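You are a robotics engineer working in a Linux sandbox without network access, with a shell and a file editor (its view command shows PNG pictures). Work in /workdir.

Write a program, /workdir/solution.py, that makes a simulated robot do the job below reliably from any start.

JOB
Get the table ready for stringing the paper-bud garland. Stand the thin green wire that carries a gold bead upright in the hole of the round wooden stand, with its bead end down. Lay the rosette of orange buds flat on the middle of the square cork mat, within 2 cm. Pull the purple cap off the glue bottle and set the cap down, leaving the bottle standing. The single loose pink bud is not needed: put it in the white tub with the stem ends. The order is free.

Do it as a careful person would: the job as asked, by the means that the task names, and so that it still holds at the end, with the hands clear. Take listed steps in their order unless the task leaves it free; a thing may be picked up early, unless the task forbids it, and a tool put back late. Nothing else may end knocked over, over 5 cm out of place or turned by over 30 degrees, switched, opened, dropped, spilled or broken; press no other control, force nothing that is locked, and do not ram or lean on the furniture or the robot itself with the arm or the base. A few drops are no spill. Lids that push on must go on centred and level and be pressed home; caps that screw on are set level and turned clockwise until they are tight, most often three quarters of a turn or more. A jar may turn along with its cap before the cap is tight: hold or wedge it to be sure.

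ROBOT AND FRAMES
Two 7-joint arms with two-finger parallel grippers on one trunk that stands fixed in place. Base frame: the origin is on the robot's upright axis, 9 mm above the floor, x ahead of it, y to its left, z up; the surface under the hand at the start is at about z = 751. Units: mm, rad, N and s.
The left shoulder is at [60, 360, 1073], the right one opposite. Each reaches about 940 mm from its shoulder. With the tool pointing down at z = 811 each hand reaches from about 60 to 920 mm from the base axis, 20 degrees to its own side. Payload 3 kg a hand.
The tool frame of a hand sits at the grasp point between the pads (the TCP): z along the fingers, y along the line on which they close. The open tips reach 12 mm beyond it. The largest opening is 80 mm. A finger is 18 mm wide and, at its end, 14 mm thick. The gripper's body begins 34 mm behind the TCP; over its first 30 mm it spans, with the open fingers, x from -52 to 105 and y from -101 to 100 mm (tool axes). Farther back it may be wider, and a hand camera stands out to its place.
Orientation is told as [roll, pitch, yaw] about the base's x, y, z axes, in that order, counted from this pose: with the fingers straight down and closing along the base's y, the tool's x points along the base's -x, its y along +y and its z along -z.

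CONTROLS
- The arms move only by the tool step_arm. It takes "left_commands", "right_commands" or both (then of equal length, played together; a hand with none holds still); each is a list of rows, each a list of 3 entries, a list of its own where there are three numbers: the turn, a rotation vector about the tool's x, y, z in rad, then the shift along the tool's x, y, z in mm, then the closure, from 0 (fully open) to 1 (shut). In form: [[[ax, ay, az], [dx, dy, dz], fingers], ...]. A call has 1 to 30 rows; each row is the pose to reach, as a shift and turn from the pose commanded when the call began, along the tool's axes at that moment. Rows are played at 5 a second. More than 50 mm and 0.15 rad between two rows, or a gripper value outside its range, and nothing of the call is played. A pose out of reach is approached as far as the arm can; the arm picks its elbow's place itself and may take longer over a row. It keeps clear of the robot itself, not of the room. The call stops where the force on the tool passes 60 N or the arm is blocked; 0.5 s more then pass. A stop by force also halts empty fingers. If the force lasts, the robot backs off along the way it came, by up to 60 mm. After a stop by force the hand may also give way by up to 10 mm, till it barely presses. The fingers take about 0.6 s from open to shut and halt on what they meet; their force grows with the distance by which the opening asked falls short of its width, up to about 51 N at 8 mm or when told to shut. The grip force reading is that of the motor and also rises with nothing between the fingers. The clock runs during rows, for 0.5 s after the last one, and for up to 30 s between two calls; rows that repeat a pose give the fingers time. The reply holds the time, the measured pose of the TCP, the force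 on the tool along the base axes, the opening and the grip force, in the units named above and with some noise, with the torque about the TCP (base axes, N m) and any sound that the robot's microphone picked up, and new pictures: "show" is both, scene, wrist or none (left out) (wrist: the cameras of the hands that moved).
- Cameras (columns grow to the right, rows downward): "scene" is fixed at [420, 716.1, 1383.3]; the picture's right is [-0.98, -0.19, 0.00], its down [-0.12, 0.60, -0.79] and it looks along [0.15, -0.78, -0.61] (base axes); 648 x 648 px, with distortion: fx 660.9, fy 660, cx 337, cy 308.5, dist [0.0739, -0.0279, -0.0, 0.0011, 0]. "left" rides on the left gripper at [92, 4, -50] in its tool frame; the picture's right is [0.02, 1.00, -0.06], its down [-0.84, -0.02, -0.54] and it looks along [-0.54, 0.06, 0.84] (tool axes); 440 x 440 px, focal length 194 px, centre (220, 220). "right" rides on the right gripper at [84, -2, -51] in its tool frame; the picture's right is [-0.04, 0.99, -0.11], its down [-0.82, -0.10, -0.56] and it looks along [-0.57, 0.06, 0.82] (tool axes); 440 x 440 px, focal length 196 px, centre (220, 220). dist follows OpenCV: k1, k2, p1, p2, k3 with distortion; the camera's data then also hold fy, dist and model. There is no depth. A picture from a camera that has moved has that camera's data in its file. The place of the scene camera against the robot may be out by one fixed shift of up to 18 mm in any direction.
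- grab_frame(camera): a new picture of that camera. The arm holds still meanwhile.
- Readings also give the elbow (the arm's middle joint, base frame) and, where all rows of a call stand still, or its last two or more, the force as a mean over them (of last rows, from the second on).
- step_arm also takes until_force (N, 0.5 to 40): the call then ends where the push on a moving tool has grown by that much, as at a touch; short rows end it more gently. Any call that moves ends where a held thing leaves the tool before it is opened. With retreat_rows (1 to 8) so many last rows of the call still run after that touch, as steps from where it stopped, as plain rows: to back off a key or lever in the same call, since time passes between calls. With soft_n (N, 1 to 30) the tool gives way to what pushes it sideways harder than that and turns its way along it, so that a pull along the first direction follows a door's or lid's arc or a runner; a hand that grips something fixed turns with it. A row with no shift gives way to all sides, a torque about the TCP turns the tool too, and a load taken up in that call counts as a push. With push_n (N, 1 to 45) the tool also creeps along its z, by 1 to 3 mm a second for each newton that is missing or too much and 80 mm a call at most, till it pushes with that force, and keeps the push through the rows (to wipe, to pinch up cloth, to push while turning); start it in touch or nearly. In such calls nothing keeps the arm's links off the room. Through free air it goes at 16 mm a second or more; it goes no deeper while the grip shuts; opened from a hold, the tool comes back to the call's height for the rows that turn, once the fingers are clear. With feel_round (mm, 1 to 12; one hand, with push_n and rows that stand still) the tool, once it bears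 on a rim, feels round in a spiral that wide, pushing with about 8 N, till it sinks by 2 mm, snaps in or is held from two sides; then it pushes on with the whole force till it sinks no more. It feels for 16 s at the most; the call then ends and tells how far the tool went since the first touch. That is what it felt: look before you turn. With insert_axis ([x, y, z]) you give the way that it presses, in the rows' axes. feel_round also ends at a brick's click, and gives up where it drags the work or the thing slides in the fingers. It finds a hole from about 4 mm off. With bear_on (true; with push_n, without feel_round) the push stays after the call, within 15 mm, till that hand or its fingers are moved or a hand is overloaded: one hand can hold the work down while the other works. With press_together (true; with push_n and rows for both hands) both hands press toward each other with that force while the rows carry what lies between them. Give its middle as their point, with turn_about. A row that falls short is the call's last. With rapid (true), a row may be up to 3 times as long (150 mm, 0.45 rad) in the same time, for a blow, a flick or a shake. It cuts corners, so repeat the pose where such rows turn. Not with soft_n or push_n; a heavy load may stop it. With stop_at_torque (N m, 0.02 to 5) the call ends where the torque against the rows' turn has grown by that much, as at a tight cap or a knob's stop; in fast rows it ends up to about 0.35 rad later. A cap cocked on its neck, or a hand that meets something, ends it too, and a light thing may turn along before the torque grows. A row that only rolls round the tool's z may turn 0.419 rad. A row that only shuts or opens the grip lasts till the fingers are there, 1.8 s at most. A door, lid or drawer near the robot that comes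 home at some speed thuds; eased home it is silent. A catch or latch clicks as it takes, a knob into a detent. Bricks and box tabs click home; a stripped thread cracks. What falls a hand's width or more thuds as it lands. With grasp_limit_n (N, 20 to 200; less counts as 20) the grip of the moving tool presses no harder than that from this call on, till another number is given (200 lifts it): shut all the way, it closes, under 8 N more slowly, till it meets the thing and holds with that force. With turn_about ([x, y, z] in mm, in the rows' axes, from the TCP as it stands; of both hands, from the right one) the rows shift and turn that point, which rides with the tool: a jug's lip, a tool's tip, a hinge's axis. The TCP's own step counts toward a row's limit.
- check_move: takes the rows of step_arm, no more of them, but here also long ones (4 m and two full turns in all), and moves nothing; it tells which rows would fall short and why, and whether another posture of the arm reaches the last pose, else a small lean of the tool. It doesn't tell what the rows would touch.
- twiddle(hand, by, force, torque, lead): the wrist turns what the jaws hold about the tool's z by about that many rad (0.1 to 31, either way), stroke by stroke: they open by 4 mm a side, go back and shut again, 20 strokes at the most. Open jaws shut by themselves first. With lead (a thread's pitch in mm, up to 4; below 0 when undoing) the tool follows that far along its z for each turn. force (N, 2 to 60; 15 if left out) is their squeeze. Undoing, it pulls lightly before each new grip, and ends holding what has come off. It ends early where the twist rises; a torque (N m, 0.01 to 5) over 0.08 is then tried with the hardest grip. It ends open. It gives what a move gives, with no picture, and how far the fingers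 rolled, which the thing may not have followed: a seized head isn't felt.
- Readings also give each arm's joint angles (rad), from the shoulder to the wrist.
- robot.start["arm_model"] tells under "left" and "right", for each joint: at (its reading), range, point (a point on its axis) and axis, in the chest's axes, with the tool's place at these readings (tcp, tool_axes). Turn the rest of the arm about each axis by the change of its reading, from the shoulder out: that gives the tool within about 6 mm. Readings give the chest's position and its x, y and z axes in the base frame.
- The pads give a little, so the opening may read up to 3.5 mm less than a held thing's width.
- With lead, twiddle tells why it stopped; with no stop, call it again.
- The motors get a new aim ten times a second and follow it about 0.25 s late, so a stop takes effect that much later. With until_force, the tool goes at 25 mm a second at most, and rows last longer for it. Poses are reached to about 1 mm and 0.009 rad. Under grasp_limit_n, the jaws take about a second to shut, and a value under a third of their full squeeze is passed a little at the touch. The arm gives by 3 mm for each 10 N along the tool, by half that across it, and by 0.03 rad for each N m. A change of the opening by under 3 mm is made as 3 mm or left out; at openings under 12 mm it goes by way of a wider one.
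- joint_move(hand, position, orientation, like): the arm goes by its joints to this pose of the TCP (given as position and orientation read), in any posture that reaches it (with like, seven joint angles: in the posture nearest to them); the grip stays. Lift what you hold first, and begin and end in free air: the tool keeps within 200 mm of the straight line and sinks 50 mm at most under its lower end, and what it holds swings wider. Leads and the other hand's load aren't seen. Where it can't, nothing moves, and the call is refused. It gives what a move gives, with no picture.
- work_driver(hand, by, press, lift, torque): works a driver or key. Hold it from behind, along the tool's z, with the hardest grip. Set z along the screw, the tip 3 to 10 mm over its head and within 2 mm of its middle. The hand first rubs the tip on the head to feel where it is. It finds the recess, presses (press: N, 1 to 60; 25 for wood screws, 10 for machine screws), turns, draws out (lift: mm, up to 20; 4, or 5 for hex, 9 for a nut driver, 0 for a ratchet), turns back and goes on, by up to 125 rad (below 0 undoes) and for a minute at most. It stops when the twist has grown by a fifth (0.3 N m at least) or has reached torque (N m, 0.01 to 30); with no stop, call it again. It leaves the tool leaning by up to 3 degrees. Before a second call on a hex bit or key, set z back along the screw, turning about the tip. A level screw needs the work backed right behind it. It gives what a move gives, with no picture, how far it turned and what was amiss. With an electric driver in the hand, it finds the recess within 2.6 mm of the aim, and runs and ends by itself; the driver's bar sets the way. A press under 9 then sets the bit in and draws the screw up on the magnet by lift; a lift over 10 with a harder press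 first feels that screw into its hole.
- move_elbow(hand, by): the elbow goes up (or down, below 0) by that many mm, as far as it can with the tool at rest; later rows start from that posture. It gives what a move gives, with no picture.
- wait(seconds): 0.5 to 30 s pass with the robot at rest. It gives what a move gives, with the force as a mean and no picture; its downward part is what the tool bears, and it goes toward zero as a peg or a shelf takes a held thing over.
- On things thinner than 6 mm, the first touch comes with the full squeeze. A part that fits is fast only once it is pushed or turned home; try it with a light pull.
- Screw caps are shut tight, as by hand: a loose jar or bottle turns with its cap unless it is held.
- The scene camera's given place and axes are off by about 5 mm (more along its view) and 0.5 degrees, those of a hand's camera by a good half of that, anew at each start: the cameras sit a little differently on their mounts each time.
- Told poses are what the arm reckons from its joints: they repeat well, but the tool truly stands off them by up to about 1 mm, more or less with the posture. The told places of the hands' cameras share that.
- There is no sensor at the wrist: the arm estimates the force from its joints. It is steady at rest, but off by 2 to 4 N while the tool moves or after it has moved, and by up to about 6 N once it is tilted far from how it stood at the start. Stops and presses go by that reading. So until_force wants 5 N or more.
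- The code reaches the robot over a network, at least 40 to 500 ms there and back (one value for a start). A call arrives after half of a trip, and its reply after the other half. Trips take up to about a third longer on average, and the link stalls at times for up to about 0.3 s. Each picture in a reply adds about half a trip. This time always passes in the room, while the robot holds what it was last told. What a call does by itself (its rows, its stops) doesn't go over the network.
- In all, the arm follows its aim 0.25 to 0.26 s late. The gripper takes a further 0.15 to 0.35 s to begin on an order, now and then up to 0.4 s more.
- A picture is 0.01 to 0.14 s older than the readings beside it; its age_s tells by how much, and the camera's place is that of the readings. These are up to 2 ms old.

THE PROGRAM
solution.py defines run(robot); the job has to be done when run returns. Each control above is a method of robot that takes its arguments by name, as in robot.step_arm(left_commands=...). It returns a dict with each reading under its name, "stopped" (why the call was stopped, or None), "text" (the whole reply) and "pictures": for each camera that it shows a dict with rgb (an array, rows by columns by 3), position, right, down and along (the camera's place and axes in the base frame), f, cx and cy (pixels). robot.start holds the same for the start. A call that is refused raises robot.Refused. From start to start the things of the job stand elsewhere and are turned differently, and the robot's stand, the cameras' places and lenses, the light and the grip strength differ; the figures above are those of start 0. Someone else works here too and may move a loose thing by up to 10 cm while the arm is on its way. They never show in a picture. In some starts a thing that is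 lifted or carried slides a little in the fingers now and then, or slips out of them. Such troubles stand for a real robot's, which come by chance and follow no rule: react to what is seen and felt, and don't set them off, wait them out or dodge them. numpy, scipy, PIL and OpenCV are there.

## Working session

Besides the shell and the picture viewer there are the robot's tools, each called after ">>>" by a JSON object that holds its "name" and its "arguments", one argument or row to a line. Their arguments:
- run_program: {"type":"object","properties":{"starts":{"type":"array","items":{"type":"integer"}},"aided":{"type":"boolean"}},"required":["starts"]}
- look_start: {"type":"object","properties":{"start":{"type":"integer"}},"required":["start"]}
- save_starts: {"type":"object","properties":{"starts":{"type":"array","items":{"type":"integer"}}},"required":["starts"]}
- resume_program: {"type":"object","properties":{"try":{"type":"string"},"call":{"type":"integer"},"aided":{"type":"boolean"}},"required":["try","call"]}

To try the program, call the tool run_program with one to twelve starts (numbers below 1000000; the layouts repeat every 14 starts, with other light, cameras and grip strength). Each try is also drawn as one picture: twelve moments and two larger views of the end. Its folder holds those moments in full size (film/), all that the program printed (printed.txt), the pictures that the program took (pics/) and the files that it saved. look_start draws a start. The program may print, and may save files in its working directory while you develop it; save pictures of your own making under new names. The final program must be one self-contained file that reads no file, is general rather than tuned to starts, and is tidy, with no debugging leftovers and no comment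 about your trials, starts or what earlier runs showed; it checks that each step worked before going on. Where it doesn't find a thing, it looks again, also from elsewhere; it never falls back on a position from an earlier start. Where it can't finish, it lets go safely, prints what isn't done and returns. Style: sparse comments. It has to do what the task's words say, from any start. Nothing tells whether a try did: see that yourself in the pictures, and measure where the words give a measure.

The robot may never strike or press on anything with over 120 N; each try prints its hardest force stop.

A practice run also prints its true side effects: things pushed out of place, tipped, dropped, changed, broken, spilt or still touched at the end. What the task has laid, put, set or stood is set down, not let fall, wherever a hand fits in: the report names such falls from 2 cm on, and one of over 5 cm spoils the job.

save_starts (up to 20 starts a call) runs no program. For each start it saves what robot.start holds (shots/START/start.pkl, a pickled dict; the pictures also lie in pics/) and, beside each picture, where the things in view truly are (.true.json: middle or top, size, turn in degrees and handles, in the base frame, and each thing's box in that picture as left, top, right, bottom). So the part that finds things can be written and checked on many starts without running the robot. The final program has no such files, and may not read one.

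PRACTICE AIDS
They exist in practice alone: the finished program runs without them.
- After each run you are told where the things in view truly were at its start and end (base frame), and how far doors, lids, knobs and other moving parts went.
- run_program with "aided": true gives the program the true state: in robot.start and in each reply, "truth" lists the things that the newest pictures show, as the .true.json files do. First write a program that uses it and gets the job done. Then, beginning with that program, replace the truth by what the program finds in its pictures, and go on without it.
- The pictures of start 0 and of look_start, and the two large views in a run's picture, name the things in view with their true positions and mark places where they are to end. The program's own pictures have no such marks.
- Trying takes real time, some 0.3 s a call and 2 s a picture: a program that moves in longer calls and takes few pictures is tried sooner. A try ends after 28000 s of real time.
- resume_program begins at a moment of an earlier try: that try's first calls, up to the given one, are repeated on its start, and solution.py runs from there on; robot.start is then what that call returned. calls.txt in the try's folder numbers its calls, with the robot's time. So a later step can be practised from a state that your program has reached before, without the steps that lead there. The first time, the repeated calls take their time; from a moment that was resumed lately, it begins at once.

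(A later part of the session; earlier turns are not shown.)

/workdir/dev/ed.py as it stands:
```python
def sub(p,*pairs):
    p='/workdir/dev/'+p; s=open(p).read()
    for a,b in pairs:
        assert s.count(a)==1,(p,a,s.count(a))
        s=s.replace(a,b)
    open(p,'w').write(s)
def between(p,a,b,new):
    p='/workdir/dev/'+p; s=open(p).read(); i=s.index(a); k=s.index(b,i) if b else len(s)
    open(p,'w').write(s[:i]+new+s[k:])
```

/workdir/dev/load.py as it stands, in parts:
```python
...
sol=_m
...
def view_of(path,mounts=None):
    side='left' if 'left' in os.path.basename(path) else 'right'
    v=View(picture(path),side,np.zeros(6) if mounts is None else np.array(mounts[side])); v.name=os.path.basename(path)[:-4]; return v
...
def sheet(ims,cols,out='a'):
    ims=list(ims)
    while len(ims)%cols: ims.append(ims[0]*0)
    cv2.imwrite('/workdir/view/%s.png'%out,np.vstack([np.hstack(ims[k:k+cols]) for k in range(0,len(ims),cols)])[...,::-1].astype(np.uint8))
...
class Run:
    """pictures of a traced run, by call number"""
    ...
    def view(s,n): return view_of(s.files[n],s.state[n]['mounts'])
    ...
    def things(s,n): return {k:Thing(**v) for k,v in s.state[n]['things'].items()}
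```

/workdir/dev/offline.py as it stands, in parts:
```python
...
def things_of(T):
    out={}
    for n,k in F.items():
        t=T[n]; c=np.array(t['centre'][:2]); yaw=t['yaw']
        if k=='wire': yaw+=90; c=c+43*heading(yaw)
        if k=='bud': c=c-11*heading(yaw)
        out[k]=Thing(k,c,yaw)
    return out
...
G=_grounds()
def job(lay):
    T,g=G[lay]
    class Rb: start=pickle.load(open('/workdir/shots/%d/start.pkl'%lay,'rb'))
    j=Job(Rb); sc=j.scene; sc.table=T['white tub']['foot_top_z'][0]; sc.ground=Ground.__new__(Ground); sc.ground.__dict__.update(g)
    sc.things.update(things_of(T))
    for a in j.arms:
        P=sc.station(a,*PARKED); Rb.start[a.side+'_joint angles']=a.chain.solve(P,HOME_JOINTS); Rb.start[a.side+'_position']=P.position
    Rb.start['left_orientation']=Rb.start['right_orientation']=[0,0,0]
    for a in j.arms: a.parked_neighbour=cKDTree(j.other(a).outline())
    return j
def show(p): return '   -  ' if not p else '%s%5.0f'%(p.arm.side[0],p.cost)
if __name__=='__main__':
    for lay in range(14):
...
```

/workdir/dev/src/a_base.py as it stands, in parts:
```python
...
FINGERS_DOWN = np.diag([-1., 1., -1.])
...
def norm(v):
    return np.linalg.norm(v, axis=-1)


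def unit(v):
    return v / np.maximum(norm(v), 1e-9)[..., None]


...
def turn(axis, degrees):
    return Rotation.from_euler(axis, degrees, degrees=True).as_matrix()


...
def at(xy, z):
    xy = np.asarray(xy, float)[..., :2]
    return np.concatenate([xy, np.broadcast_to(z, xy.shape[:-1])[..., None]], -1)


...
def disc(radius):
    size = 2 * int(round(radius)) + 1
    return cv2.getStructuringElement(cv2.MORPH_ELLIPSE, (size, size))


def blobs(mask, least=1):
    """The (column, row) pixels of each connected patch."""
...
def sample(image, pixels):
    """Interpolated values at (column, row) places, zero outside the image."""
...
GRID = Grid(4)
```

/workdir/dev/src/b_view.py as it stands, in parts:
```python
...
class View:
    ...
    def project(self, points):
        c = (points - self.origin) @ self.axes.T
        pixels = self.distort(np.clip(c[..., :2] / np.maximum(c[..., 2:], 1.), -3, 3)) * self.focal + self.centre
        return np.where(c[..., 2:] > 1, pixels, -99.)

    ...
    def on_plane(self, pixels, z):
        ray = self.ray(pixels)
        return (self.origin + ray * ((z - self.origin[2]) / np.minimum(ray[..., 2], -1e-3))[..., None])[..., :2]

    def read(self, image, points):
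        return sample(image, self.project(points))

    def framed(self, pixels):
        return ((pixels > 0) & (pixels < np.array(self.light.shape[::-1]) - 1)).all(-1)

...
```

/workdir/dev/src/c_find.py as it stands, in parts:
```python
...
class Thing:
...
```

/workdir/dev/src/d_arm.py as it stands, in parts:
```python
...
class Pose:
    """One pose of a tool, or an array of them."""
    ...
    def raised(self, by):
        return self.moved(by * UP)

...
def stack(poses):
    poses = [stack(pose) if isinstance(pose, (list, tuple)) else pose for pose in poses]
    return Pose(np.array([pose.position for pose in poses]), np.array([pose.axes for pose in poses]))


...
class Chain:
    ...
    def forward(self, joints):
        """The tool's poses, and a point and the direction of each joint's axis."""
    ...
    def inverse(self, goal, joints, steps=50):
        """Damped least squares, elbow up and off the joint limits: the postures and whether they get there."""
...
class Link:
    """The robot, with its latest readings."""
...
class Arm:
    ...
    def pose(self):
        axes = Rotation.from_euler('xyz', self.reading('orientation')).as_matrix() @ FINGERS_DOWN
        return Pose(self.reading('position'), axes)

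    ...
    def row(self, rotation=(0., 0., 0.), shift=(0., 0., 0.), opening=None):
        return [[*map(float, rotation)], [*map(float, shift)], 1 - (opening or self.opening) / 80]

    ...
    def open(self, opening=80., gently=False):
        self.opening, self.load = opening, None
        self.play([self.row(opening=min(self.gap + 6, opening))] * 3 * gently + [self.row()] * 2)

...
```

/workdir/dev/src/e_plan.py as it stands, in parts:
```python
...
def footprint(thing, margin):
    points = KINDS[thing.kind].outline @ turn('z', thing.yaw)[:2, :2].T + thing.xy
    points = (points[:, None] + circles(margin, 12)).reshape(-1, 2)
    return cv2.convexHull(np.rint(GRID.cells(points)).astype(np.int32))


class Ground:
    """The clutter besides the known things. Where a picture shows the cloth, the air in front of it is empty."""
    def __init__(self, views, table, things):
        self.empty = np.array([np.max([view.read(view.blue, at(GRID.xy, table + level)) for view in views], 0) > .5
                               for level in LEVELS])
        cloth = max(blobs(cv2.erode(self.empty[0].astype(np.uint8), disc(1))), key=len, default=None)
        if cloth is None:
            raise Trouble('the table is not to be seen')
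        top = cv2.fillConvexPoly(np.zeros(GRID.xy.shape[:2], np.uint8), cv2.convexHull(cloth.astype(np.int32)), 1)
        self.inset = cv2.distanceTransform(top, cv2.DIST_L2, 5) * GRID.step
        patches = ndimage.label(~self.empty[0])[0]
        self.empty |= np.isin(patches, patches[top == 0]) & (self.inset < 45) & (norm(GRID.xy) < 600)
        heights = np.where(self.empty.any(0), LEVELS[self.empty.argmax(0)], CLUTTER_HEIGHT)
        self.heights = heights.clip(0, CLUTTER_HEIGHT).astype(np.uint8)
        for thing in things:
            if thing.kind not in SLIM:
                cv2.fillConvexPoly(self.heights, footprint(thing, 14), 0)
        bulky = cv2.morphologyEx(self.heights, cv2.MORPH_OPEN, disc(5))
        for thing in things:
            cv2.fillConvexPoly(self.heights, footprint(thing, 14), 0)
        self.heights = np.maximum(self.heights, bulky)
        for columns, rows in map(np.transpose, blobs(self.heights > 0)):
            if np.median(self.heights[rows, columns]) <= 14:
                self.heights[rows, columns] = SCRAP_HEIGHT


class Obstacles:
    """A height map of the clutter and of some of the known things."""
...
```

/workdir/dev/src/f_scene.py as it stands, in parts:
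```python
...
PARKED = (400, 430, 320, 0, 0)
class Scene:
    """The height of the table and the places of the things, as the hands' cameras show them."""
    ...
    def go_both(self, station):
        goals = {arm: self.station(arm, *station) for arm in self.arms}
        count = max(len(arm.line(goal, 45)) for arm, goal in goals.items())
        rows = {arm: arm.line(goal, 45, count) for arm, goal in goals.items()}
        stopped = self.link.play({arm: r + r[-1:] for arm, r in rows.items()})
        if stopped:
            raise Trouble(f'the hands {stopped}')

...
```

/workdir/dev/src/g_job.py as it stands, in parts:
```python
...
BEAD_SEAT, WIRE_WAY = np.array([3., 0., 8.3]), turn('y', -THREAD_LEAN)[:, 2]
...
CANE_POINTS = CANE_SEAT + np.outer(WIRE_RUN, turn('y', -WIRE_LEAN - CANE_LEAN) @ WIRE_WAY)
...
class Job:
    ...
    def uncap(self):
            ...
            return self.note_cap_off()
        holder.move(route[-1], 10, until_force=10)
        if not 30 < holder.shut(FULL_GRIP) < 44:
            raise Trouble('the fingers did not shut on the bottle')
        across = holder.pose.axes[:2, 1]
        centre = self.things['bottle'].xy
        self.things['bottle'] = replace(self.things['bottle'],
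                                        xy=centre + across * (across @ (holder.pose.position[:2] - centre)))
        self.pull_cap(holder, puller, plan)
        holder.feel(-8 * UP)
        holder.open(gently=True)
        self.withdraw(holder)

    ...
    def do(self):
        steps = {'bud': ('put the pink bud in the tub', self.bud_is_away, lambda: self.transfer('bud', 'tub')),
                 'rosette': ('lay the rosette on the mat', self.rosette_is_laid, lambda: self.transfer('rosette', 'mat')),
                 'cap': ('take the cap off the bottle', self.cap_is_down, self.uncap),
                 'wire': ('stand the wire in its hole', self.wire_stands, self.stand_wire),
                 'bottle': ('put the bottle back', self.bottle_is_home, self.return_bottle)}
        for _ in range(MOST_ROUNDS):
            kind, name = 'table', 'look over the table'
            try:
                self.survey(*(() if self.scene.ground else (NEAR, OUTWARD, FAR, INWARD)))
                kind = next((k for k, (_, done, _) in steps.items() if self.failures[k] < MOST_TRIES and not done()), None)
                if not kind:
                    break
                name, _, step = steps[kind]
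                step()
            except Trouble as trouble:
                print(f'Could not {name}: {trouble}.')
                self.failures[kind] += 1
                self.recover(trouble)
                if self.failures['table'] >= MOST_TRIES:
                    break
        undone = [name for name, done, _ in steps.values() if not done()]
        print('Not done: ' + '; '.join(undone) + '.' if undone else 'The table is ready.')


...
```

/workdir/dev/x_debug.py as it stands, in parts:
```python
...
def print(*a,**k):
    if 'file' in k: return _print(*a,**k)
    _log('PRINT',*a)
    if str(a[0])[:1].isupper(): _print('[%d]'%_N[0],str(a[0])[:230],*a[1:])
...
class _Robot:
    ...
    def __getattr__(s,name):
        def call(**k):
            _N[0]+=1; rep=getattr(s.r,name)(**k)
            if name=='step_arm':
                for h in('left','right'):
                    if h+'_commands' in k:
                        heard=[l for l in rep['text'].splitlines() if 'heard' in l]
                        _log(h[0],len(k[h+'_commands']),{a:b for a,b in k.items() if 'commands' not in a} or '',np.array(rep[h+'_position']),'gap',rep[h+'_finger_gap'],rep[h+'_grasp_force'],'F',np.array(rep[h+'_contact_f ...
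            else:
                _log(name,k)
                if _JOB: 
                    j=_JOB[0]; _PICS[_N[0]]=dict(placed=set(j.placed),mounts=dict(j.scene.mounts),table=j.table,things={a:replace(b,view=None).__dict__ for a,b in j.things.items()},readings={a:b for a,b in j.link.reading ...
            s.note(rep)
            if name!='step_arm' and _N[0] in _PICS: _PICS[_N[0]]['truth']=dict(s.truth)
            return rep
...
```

View /workdir/view/a.png

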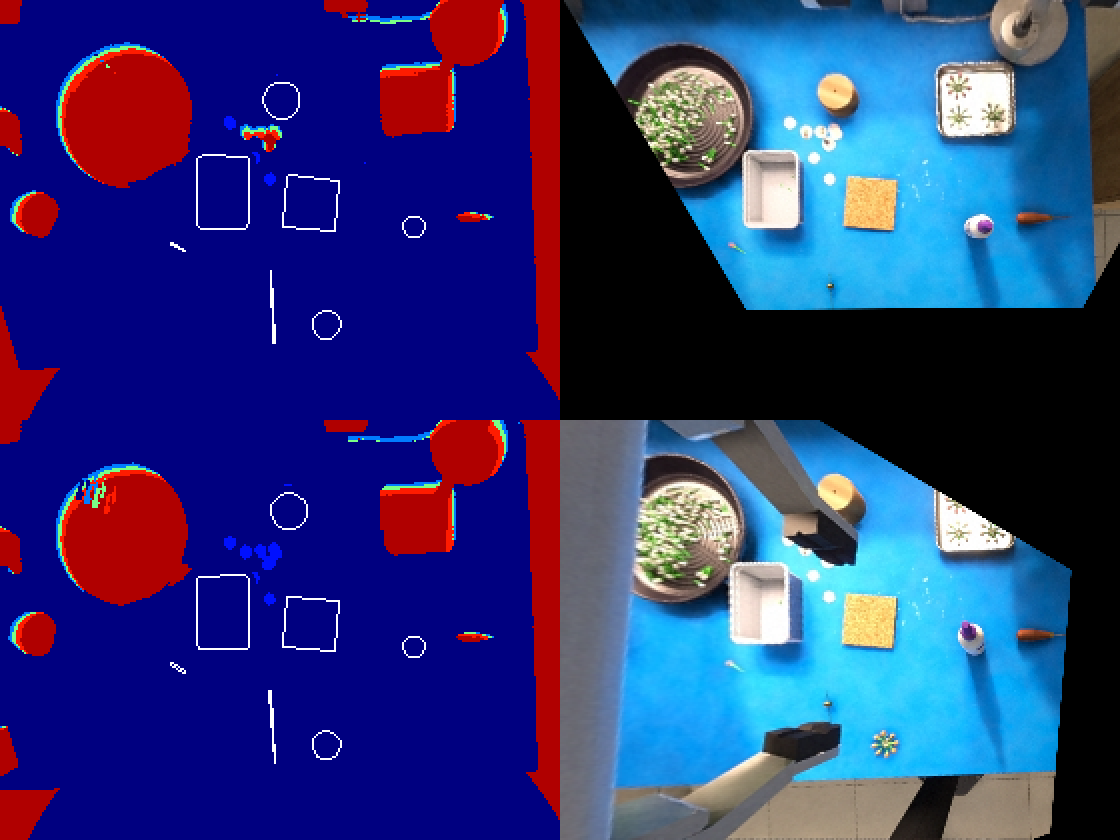

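```bash
cd /workdir; cat > dev/ev_flat.py <<'EOF'
import sys,zlib; sys.path.insert(0,'/workdir/dev')
from offline import *
def ratio(g,views,table,cells,h=10):
    pts=at(GRID.corner+GRID.step*cells,table+h); f=e=0; per=[]
    for v in views:
        px=v.project(pts); beyond=v.on_plane(px,table)
        exp=GRID.read(cv2.erode(g.empty[0].astype(np.uint8),disc(1)),beyond).astype(bool)&v.framed(px)
        see=exp&(sample(v.blue,px)>.5)
        per.append((see.sum(),exp.sum()))
    return np.array(per)
rows=[]
for d in sorted(sum([glob.glob('/workdir/runs/'+t) for t in sys.argv[1:]],[])):
    tag=os.path.basename(d); R=Run(tag); GG=pickle.load(open(d+'/ground.pkl','rb')); ns=sorted(GG)
    for n0,cnt in ((ns[0],8),(ns[1],4)):
        later=R.state[min(n for n in R.state if n>n0)] if max(R.state)>n0 else R.state[max(R.state)]
        views=[view_of(R.files[n],later['mounts']) for n in [n for n in R.files if n<=n0][-cnt:]]
        g=Ground(views,later['table'],[Thing(**v) for v in later['things'].values()])
        for c in blobs(g.heights>0,25):
            xy=GRID.corner+GRID.step*c.mean(0)
            if not(400<xy[0]<980 and -480<xy[1]<600) or len(c)>6000: continue
            p=ratio(g,views,later['table'],c); r=p[:,0].sum()/max(p[:,1].sum(),1)
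            kind='disc' if 720<xy[0]<900 and -60<xy[1]<220 and len(c)<700 else 'awl' if xy[1]<-250 and xy[0]<720 and len(c)<200 else 'other'
            rows.append((kind,round(float(r),2),tag,cnt,xy.round().tolist(),len(c),int(np.median(g.heights[c[:,1],c[:,0]]))))
for k in('disc','awl','other'):
    rr=sorted([r for r in rows if r[0]==k]); print(k,len(rr),np.percentile([r[1] for r in rr],[0,5,25,50,75,95,100]),'tall now',sum(r[-1]>4 for r in rr))
    for r in (rr[:10] if k=='disc' else rr[-10:]): print('   ',r)
EOF
python dev/ev_flat.py '03[045]*' '043*'
```

```text
Traceback (most recent call last):
  File "/workdir/dev/ev_flat.py", line 13, in <module>
    tag=os.path.basename(d); R=Run(tag); GG=pickle.load(open(d+'/ground.pkl','rb')); ns=sorted(GG)
                                                        ~~~~^^^^^^^^^^^^^^^^^^^^^^
FileNotFoundError: [Errno 2] No such file or directory: '/workdir/runs/030_start0/ground.pkl'
```

```bash
cd /workdir; python dev/ev_flat.py '03[45]*' '043*' '040*'
```

```text
disc 136 [0.23 0.49 0.58 0.71 0.93 1.   1.  ] tall now 4
    ('disc', 0.23, '034_start0', 4, [754.0, 68.0], 54, 24)
    ('disc', 0.24, '035_start16', 4, [768.0, 21.0], 33, 4)
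    ('disc', 0.29, '035_start23', 4, [739.0, 4.0], 128, 24)
    ('disc', 0.3, '043_start30', 4, [769.0, 20.0], 34, 4)
    ('disc', 0.46, '034_start0', 4, [817.0, 143.0], 30, 4)
    ('disc', 0.46, '040_start4', 8, [852.0, 138.0], 31, 4)
    ('disc', 0.48, '040_start10', 4, [783.0, 106.0], 29, 4)
    ('disc', 0.49, '043_start30', 4, [807.0, 26.0], 136, 4)
    ('disc', 0.5, '034_start10', 4, [783.0, 106.0], 29, 4)
    ('disc', 0.5, '034_start3', 4, [807.0, 178.0], 28, 4)
awl 40 [0.11 0.14 0.26 0.34 0.53 1.   1.  ] tall now 37
    ('awl', 0.53, '040_start28', 8, [620.0, -338.0], 57, 24)
    ('awl', 0.55, '043_start30', 4, [665.0, -390.0], 75, 24)
    ('awl', 0.58, '035_start23', 4, [567.0, -395.0], 68, 27)
    ('awl', 0.67, '035_start16', 4, [666.0, -387.0], 78, 24)
    ('awl', 0.67, '040_start28', 4, [620.0, -333.0], 67, 24)
    ('awl', 0.67, '043_start28', 4, [620.0, -333.0], 63, 27)
    ('awl', 0.83, '035_start20', 8, [649.0, -348.0], 53, 24)
    ('awl', 1.0, '034_start0', 4, [621.0, -333.0], 65, 24)
    ('awl', 1.0, '034_start7', 4, [452.0, -424.0], 106, 19)
    ('awl', 1.0, '035_start27', 4, [453.0, -377.0], 94, 24)
other 145 [0.   0.15 0.23 0.38 0.7  1.   1.  ] tall now 102
    ('other', 1.0, '035_start15', 4, [719.0, 142.0], 47, 4)
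    ('other', 1.0, '035_start15', 8, [716.0, 104.0], 36, 4)
    ('other', 1.0, '035_start15', 8, [719.0, 143.0], 45, 4)
    ('other', 1.0, '035_start22', 4, [630.0, 20.0], 73, 4)
    ('other', 1.0, '035_start22', 8, [631.0, 20.0], 70, 4)
    ('other', 1.0, '035_start23', 4, [722.0, 598.0], 287, 24)
    ('other', 1.0, '035_start27', 4, [531.0, 600.0], 287, 24)
    ('other', 1.0, '035_start27', 4, [613.0, -15.0], 48, 4)
    ('other', 1.0, '035_start27', 4, [645.0, 32.0], 71, 4)
    ('other', 1.0, '035_start27', 8, [612.0, -14.0], 45, 4)
```

```bash
cd /workdir; python - <<'EOF'
s=open('dev/ev_flat.py').read()
s=s.replace("p=ratio(g,views,later['table'],c); r=p[:,0].sum()/max(p[:,1].sum(),1)","pts=at(GRID.corner+GRID.step*c,later['table']); r=sum(v.read(v.pale,pts).sum() for v in views)/sum(v.read(v.solid,pts).sum()+1e-6 for v in views); w=cv2.distanceTransform((g.heights>0).astype(np.uint8),cv2.DIST_L2,5)[c[:,1],c[:,0]].max()*4")
s=s.replace("rows.append((kind,round(float(r),2),tag","if kind=='other' and (w>30 or np.median(g.heights[c[:,1],c[:,0]])<5): continue\n            rows.append((kind,round(float(r),2),int(w),tag")
s=s.replace("'tall now'","np.percentile([r[2] for r in rr],[50,95,100]),'tall now'")
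open('dev/ev_flat.py','w').write(s)
EOF
python dev/ev_flat.py '03[45]*' '043*' '040*'
```

```text
disc 136 [0.89 0.94 1.   1.   1.01 1.01 1.01] [12.  12.5 17. ] tall now 4
    ('disc', 0.89, 8, '043_start28', 8, [810.0, 67.0], 45, 4)
    ('disc', 0.9, 8, '040_start28', 8, [812.0, 68.0], 43, 4)
    ('disc', 0.9, 11, '035_start16', 8, [850.0, 109.0], 29, 4)
    ('disc', 0.91, 14, '035_start23', 4, [739.0, 4.0], 128, 24)
    ('disc', 0.93, 12, '035_start16', 8, [810.0, 31.0], 104, 4)
    ('disc', 0.93, 12, '035_start23', 8, [752.0, -17.0], 30, 4)
    ('disc', 0.94, 11, '043_start30', 8, [816.0, 45.0], 71, 4)
    ('disc', 0.94, 12, '035_start23', 8, [785.0, -35.0], 29, 4)
    ('disc', 0.95, 8, '043_start30', 8, [851.0, 107.0], 30, 4)
    ('disc', 0.95, 12, '040_start4', 8, [828.0, 71.0], 155, 4)
awl 40 [0.11 0.15 0.16 0.18 0.31 0.4  0.41] [12. 12. 14.] tall now 37
    ('awl', 0.33, 12, '035_start32', 8, [663.0, -347.0], 73, 24)
    ('awl', 0.33, 12, '040_start46', 8, [664.0, -349.0], 68, 24)
    ('awl', 0.33, 12, '043_start46', 8, [664.0, -349.0], 67, 24)
    ('awl', 0.37, 12, '035_start16', 4, [666.0, -387.0], 78, 24)
    ('awl', 0.37, 12, '035_start32', 4, [663.0, -350.0], 71, 24)
    ('awl', 0.37, 12, '040_start46', 4, [664.0, -348.0], 68, 24)
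    ('awl', 0.39, 12, '043_start46', 4, [664.0, -349.0], 68, 24)
    ('awl', 0.4, 8, '035_start16', 8, [667.0, -392.0], 40, 4)
    ('awl', 0.4, 11, '043_start30', 8, [664.0, -391.0], 76, 24)
    ('awl', 0.41, 14, '034_start7', 4, [452.0, -424.0], 106, 19)
other 17 [0.2  0.2  0.54 0.98 0.98 1.   1.  ] [19.  24.2 25. ] tall now 17
    ('other', 0.96, 25, '034_start7', 8, [491.0, 451.0], 209, 27)
    ('other', 0.98, 14, '035_start20', 4, [707.0, 31.0], 86, 24)
    ('other', 0.98, 20, '034_start11', 8, [795.0, 494.0], 301, 24)
    ('other', 0.98, 20, '034_start7', 4, [517.0, 577.0], 286, 24)
    ('other', 0.98, 20, '035_start23', 4, [722.0, 598.0], 287, 24)
    ('other', 0.98, 20, '035_start27', 4, [531.0, 600.0], 287, 24)
    ('other', 1.0, 12, '035_start27', 4, [689.0, 15.0], 61, 24)
    ('other', 1.0, 19, '035_start16', 8, [700.0, 528.0], 134, 24)
    ('other', 1.0, 23, '043_start30', 8, [701.0, 524.0], 171, 24)
    ('other', 1.0, 24, '035_start23', 8, [689.0, 486.0], 185, 27)
```

```bash
cd /workdir; cat > /tmp/e.py <<'EOF'
import sys; sys.path.insert(0,'/workdir/dev')
from ed import *
sub('src/e_plan.py',("""        for columns, rows in map(np.transpose, blobs(self.heights > 0)):
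            if np.median(self.heights[rows, columns]) <= 14:
""","""        half_width = cv2.distanceTransform(np.sign(self.heights), cv2.DIST_L2, 5) * GRID.step
        for columns, rows in map(np.transpose, blobs(self.heights > 0)):
            points = at(GRID.xy[rows, columns], table)
            pale = sum(view.read(view.pale - .75 * view.solid, points).sum() for view in views) > 0
            if np.median(self.heights[rows, columns]) <= 14 or pale and half_width[rows, columns].max() < 19:
"""))
EOF
python /tmp/e.py; python - <<'EOF'
import sys; sys.path.insert(0,'/workdir/dev')
from offline import *
for lay in range(14):
    T=G[lay][0]; th=things_of(T); tub=th['tub']
    pl=T.get('black plate'); tr=T.get('steel tray')
    a=(pl['yaw']+90) if pl else 0
    Rm=turn('z',-a)[:2,:2]
    print('%2d'%lay,'rot',a,'tub',tub.xy.round(),'z',T['white tub']['foot_top_z'][0],*[(k[:3],(Rm@(th[k].xy-tub.xy)).round().astype(int).tolist()) for k in('stand','mat','bottle','rosette','bud','wire')],round(th['wire'].yaw-a))
EOF
```

```text
 0 rot 0 tub [713. 153.] z 751.0 ('sta', [207, -216]) ('mat', [-43, -178]) ('bot', [96, -250]) ('ros', [-145, -224]) ('bud', [-224, 171]) ('wir', [-195, -73]) 18
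 1 rot 0 tub [639. 212.] z 764.0 ('sta', [218, -197]) ('mat', [-27, -197]) ('bot', [110, -517]) ('ros', [-248, -255]) ('bud', [-218, 103]) ('wir', [-171, -116]) -12
 2 rot 0 tub [729. 119.] z 766.0 ('sta', [183, -158]) ('mat', [-57, -179]) ('bot', [-12, -374]) ('ros', [-357, -134]) ('bud', [-125, 239]) ('wir', [-222, -69]) -15
 3 rot 0 tub [699. 212.] z 765.0 ('sta', [126, -239]) ('mat', [-29, -190]) ('bot', [-27, -378]) ('ros', [-107, -326]) ('bud', [-199, 174]) ('wir', [-201, -130]) -14
 4 rot 0 tub [713. 152.] z 766.0 ('sta', [202, -132]) ('mat', [-23, -176]) ('bot', [-70, -382]) ('ros', [-264, -206]) ('bud', [-106, 99]) ('wir', [-184, -97]) 4
 5 rot 0 tub [649. 270.] z 768.0 ('sta', [-64, -348]) ('mat', [-32, -185]) ('bot', [-156, -289]) ('ros', [-293, -235]) ('bud', [-137, 26]) ('wir', [-203, -135]) 6
 6 rot 0 tub [651. 140.] z 755.0 ('sta', [35, -308]) ('mat', [-31, -188]) ('bot', [53, -467]) ('ros', [-203, -176]) ('bud', [-118, 98]) ('wir', [-213, -79]) 16
 7 rot 0 tub [574.  59.] z 766.0 ('sta', [219, -107]) ('mat', [-13, -178]) ('bot', [-104, -266]) ('ros', [-171, -159]) ('bud', [-127, 93]) ('wir', [-184, -98]) -9
 8 rot 0 tub [627. 129.] z 766.0 ('sta', [265, -70]) ('mat', [-54, -192]) ('bot', [-65, -388]) ('ros', [-246, -3]) ('bud', [-227, 111]) ('wir', [-232, -90]) -12
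 9 rot 0 tub [675.  89.] z 760.0 ('sta', [-71, -356]) ('mat', [-45, -184]) ('bot', [-155, -163]) ('ros', [-255, -221]) ('bud', [-122, 214]) ('wir', [-179, -85]) -17
10 rot 0 tub [709. 190.] z 768.0 ('sta', [229, -47]) ('mat', [-22, -179]) ('bot', [-97, -314]) ('ros', [-123, -183]) ('bud', [-136, 26]) ('wir', [-187, -95]) 7
11 rot 0 tub [626. 215.] z 760.0 ('sta', [217, -275]) ('mat', [-32, -205]) ('bot', [-26, -325]) ('ros', [-229, -335]) ('bud', [-92, 118]) ('wir', [-197, -140]) -10
12 rot 0 tub [673. 289.] z 761.0 ('sta', [178, -237]) ('mat', [-15, -219]) ('bot', [79, -576]) ('ros', [-230, -278]) ('bud', [-287, 153]) ('wir', [-166, -152]) 1
13 rot 0 tub [541. 100.] z 768.0 ('sta', [-25, -305]) ('mat', [-35, -181]) ('bot', [266, -236]) ('ros', [-196, -330]) ('bud', [-41, 112]) ('wir', [-197, -103]) 11
```

```bash
cd /workdir; cat > dev/fake.py <<'EOF'
"""fake.py FROM TO [v]: the job's logic on made-up layouts with a purely kinematic robot"""
import os; os.environ['OMP_NUM_THREADS']=os.environ['OPENBLAS_NUM_THREADS']='1'
import sys,time,traceback,copy; sys.path.insert(0,'/workdir/dev')
from offline import *
cv2.setNumThreads(1)
REL={k:np.array([things_of(G[l][0])[k].xy-things_of(G[l][0])['tub'].xy for l in range(14)]) for k in('stand','bottle','rosette','bud')}
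RAD={'stand':35,'bottle':20,'rosette':27,'bud':22}
def layout(seed):
    rng=np.random.default_rng(seed); lay=seed%14; T,g=G[lay]; W=things_of(T); g=copy.deepcopy(g)
    if seed>=14:
        c=np.rint((rng.uniform((535,50),(735,295))-W['tub'].xy)/4).astype(int)
        for k in g: g[k]=np.roll(g[k],(c[1],c[0]),(-2,-1))
        g['empty'][5:]|=ndimage.binary_fill_holes(g['empty'][0])
        for t in W.values(): t.xy=t.xy+4*c
        for k in REL: del W[k]
        gr=Ground.__new__(Ground); gr.__dict__.update(g)
        for k in REL:
            ob=Obstacles(gr,0,W.values())
            for _ in range(9999):
                xy=W['tub'].xy+REL[k][rng.integers(14)]+rng.normal(0,40,2)
                d=min(norm(np.r_[xy-(60,s*360),285]) for s in(-1,1))
                if GRID.read(ob.room,xy)>RAD[k]+GAP and d<975 and xy[0]>330: break
            W[k]=Thing(k,xy,rng.uniform(0,360)*(k in('bud','rosette')))
    return lay,T['white tub']['foot_top_z'][0],g,W
GAP=int(os.environ.get('GAP',15))
def play(self,rows,**o):
    r=self.readings=dict(self.readings); S.calls+=1
    for arm,rs in rows.items():
        P=arm.pose; q=arm.joints
        for k,(rot,sh,c) in enumerate(rs):
            if k<len(rs)-1 and norm(np.subtract(sh,rs[-1][1]))<40 and norm(np.subtract(rot,rs[-1][0]))<.1: continue
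            goal=Pose(P.position+P.axes@sh,P.axes@Rotation.from_rotvec(rot).as_matrix())
            q=arm.chain.inverse(stack([goal]),q[None],16 if k==len(rs)-1 else 12)[0][0]
        E=arm.chain.forward(q[None])[0][0]
        r[arm.side+'_position']=E.position; r[arm.side+'_joint angles']=q
        r[arm.side+'_orientation']=Rotation.from_matrix(E.axes@FINGERS_DOWN).as_euler('xyz'); r[arm.side+'_finger_gap']=max(80*(1-c),S.block.get(arm,0))
class S: pass
def shut(arm,force,opening=0.):
    h=arm.pose.position[2]-S.table; S.block[arm]=37 if 50<h<70 else 20 if 70<h<115 else 11
    arm.opening=opening; arm.play([arm.row()]); return arm.gap
_open=Arm.open
def opn(arm,*a,**k):
    S.block[arm]=0; L=arm.load
    if L:
        P=arm.pose
        if L.kind=='wire' and (P.axes@WIRE_WAY)[2]<-.99 and L.points is not CANE_POINTS: del S.W['wire']
        elif L.kind=='cap': S.W['cap']=Thing('cap',P.position[:2])
        else:
            t=S.W[L.kind]; xy=t.xy+(P.position-L.refuge.position)[:2]
            S.W[L.kind]=replace(t,xy=xy,base=6*(norm(xy-S.W['mat'].xy)<30)+3*(norm(xy-S.W['tub'].xy)<30))
    _open(arm,*a,**k)
_move=Arm.move
def move(arm,goal,pace=40,**o):
    if pace==3 and arm.load and arm.load.kind=='wire':
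        d=(goal.position-arm.pose.position)[:2]; S.W['stand']=replace(S.W['stand'],xy=S.W['stand'].xy+d-11*unit(d))
    _move(arm,goal,pace,**o)
def survey(sc,stations):
    for s in (*stations,PARKED): sc.go_both(s)
    sc.seen={k for k in sc.sought if k in S.W}; sc.things.update({k:replace(S.W[k]) for k in sc.seen}); sc.ground=S.ground
def check(sc,k,arm): sc.things[k]=replace(S.W[k]); return sc.things[k]
def touch_down(j,arm,pose,a,b): arm.move(pose.raised(a)); arm.move(pose); return 0.
Link.play=play; Arm.shut=shut; Arm.open=opn; Arm.move=move; Scene.survey=survey; Scene.check=check; Job.touch_down=touch_down
Scene.look=lambda *a:None; Job.holds=lambda *a:True; Arm.feel=lambda *a,**k:True; sol.shows_wire_standing=lambda *a:True
Job.cap_is_on=lambda j,arm: sys._getframe(1).f_code.co_name!='pull_cap'
Job.thread=lambda j,arm,beside,pose:(arm.move(beside),arm.move(pose.raised(-10)))
def one(seed,verbose=False):
    lay,S.table,g,S.W=layout(seed); S.block={}; S.calls=0; S.ground=Ground.__new__(Ground); S.ground.__dict__.update(g); W0=dict(S.W)
    class Rb: start=pickle.load(open('/workdir/shots/%d/start.pkl'%lay,'rb'))
    j=Job(Rb); j.scene.table=S.table; j.scene.felt=True; out=[]; t=time.time()
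    def pr(s):
        e=sys.exc_info()[2]; out.append(s.replace('Could not ','')+(' @'+'/'.join(f.name for f in traceback.extract_tb(e)[1:] if f.name[0]!='<') if e else ''))
    sol.print=pr
    try: j.do()
    except Exception: out.append('CRASH '+traceback.format_exc()[-400:])
    mv={k:int(norm(S.W[k].xy-W0[k].xy)) for k in('stand','bottle') if norm(S.W[k].xy-W0[k].xy)>1}
    print(seed,'OK' if out[-1].startswith('The table') else 'FAIL','%ds %d calls'%(time.time()-t,S.calls),mv,*['\n     %dx %s'%(n,s) for s,n in Counter(out).items() if s[:8] not in('The tabl','Not done')],flush=True)
    return j,W0
def draw(seed,W=None):
    lay,table,g,W0=layout(seed); h=cv2.applyColorMap((g['heights']*9).clip(0,255).astype(np.uint8),cv2.COLORMAP_JET)[...,::-1].copy()
    for t in W0.values(): cv2.polylines(h,[footprint(t,1)],True,(255,0,255) if t.kind=='bottle' else (255,255,255))
    for t in (W or {}).values():
        if t.kind not in W0 or norm(t.xy-W0[t.kind].xy)>2: cv2.polylines(h,[footprint(t,1)],True,(0,255,0))
    im=cv2.resize(np.ascontiguousarray(h[70:330,50:250].transpose(1,0,2)[::-1,::-1]),None,fx=1.5,fy=1.5,interpolation=0); cv2.putText(im,str(seed),(5,290),0,.7,(255,255,0),2); return im
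if __name__=='__main__':
    if sys.argv[1]=='draw': sheet([draw(int(s)) for s in sys.argv[2:]],3)
    elif sys.argv[1]=='these':
        for s in sys.argv[2:]: one(int(s))
    else:
        for seed in range(int(sys.argv[1]),int(sys.argv[2])): one(seed)
EOF
rm dev/grounds.pkl; timeout 550 python dev/fake.py 0 8
```

```text
0 FAIL 7s 122 calls {'stand': 27, 'bottle': 233} 
     1x stand the wire in its hole: the right hand fell short of a pose. @stand_wire/draw_stand_nearer/let_go/withdraw/move/move/miss 
     4x look over the table: the right hand fell short of a pose. @survey/park/travel/follow/miss
1 OK 8s 124 calls {'bottle': 1}
2 FAIL 8s 113 calls {'stand': 22, 'bottle': 211} 
     1x CRASH 
    _, route = self.approach(kind, lambda: planner(arm, kind), 3 if planner == self.grasp_plan else 2)
           ^^^^^^^^^^^^^^^^^^^^^^^^^^^^^^^^^^^^^^^^^^^^^^^^^^^
  File "/workdir/solution.py", line 1280, in taking_plan
    alike = abs(grasps.axes[..., 1] @ blocked.axes[:, 1]) > .95
         ^^^^^^^^^^^^^^^^^^^^^^^^^^^^^^^^^^^
TypeError: can't multiply sequence by non-int of type 'numpy.bool'

3 OK 5s 95 calls {}
4 FAIL 6s 101 calls {'stand': 23} 
     1x CRASH 
    _, route = self.approach(kind, lambda: planner(arm, kind), 3 if planner == self.grasp_plan else 2)
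           ^^^^^^^^^^^^^^^^^^^^^^^^^^^^^^^^^^^^^^^^^^^^^^^^^^^
  File "/workdir/solution.py", line 1280, in taking_plan
    alike = abs(grasps.axes[..., 1] @ blocked.axes[:, 1]) > .95
         ^^^^^^^^^^^^^^^^^^^^^^^^^^^^^^^^^^^
TypeError: can't multiply sequence by non-int of type 'numpy.bool'

5 OK 6s 97 calls {}
6 OK 8s 125 calls {}
7 OK 6s 99 calls {}
```

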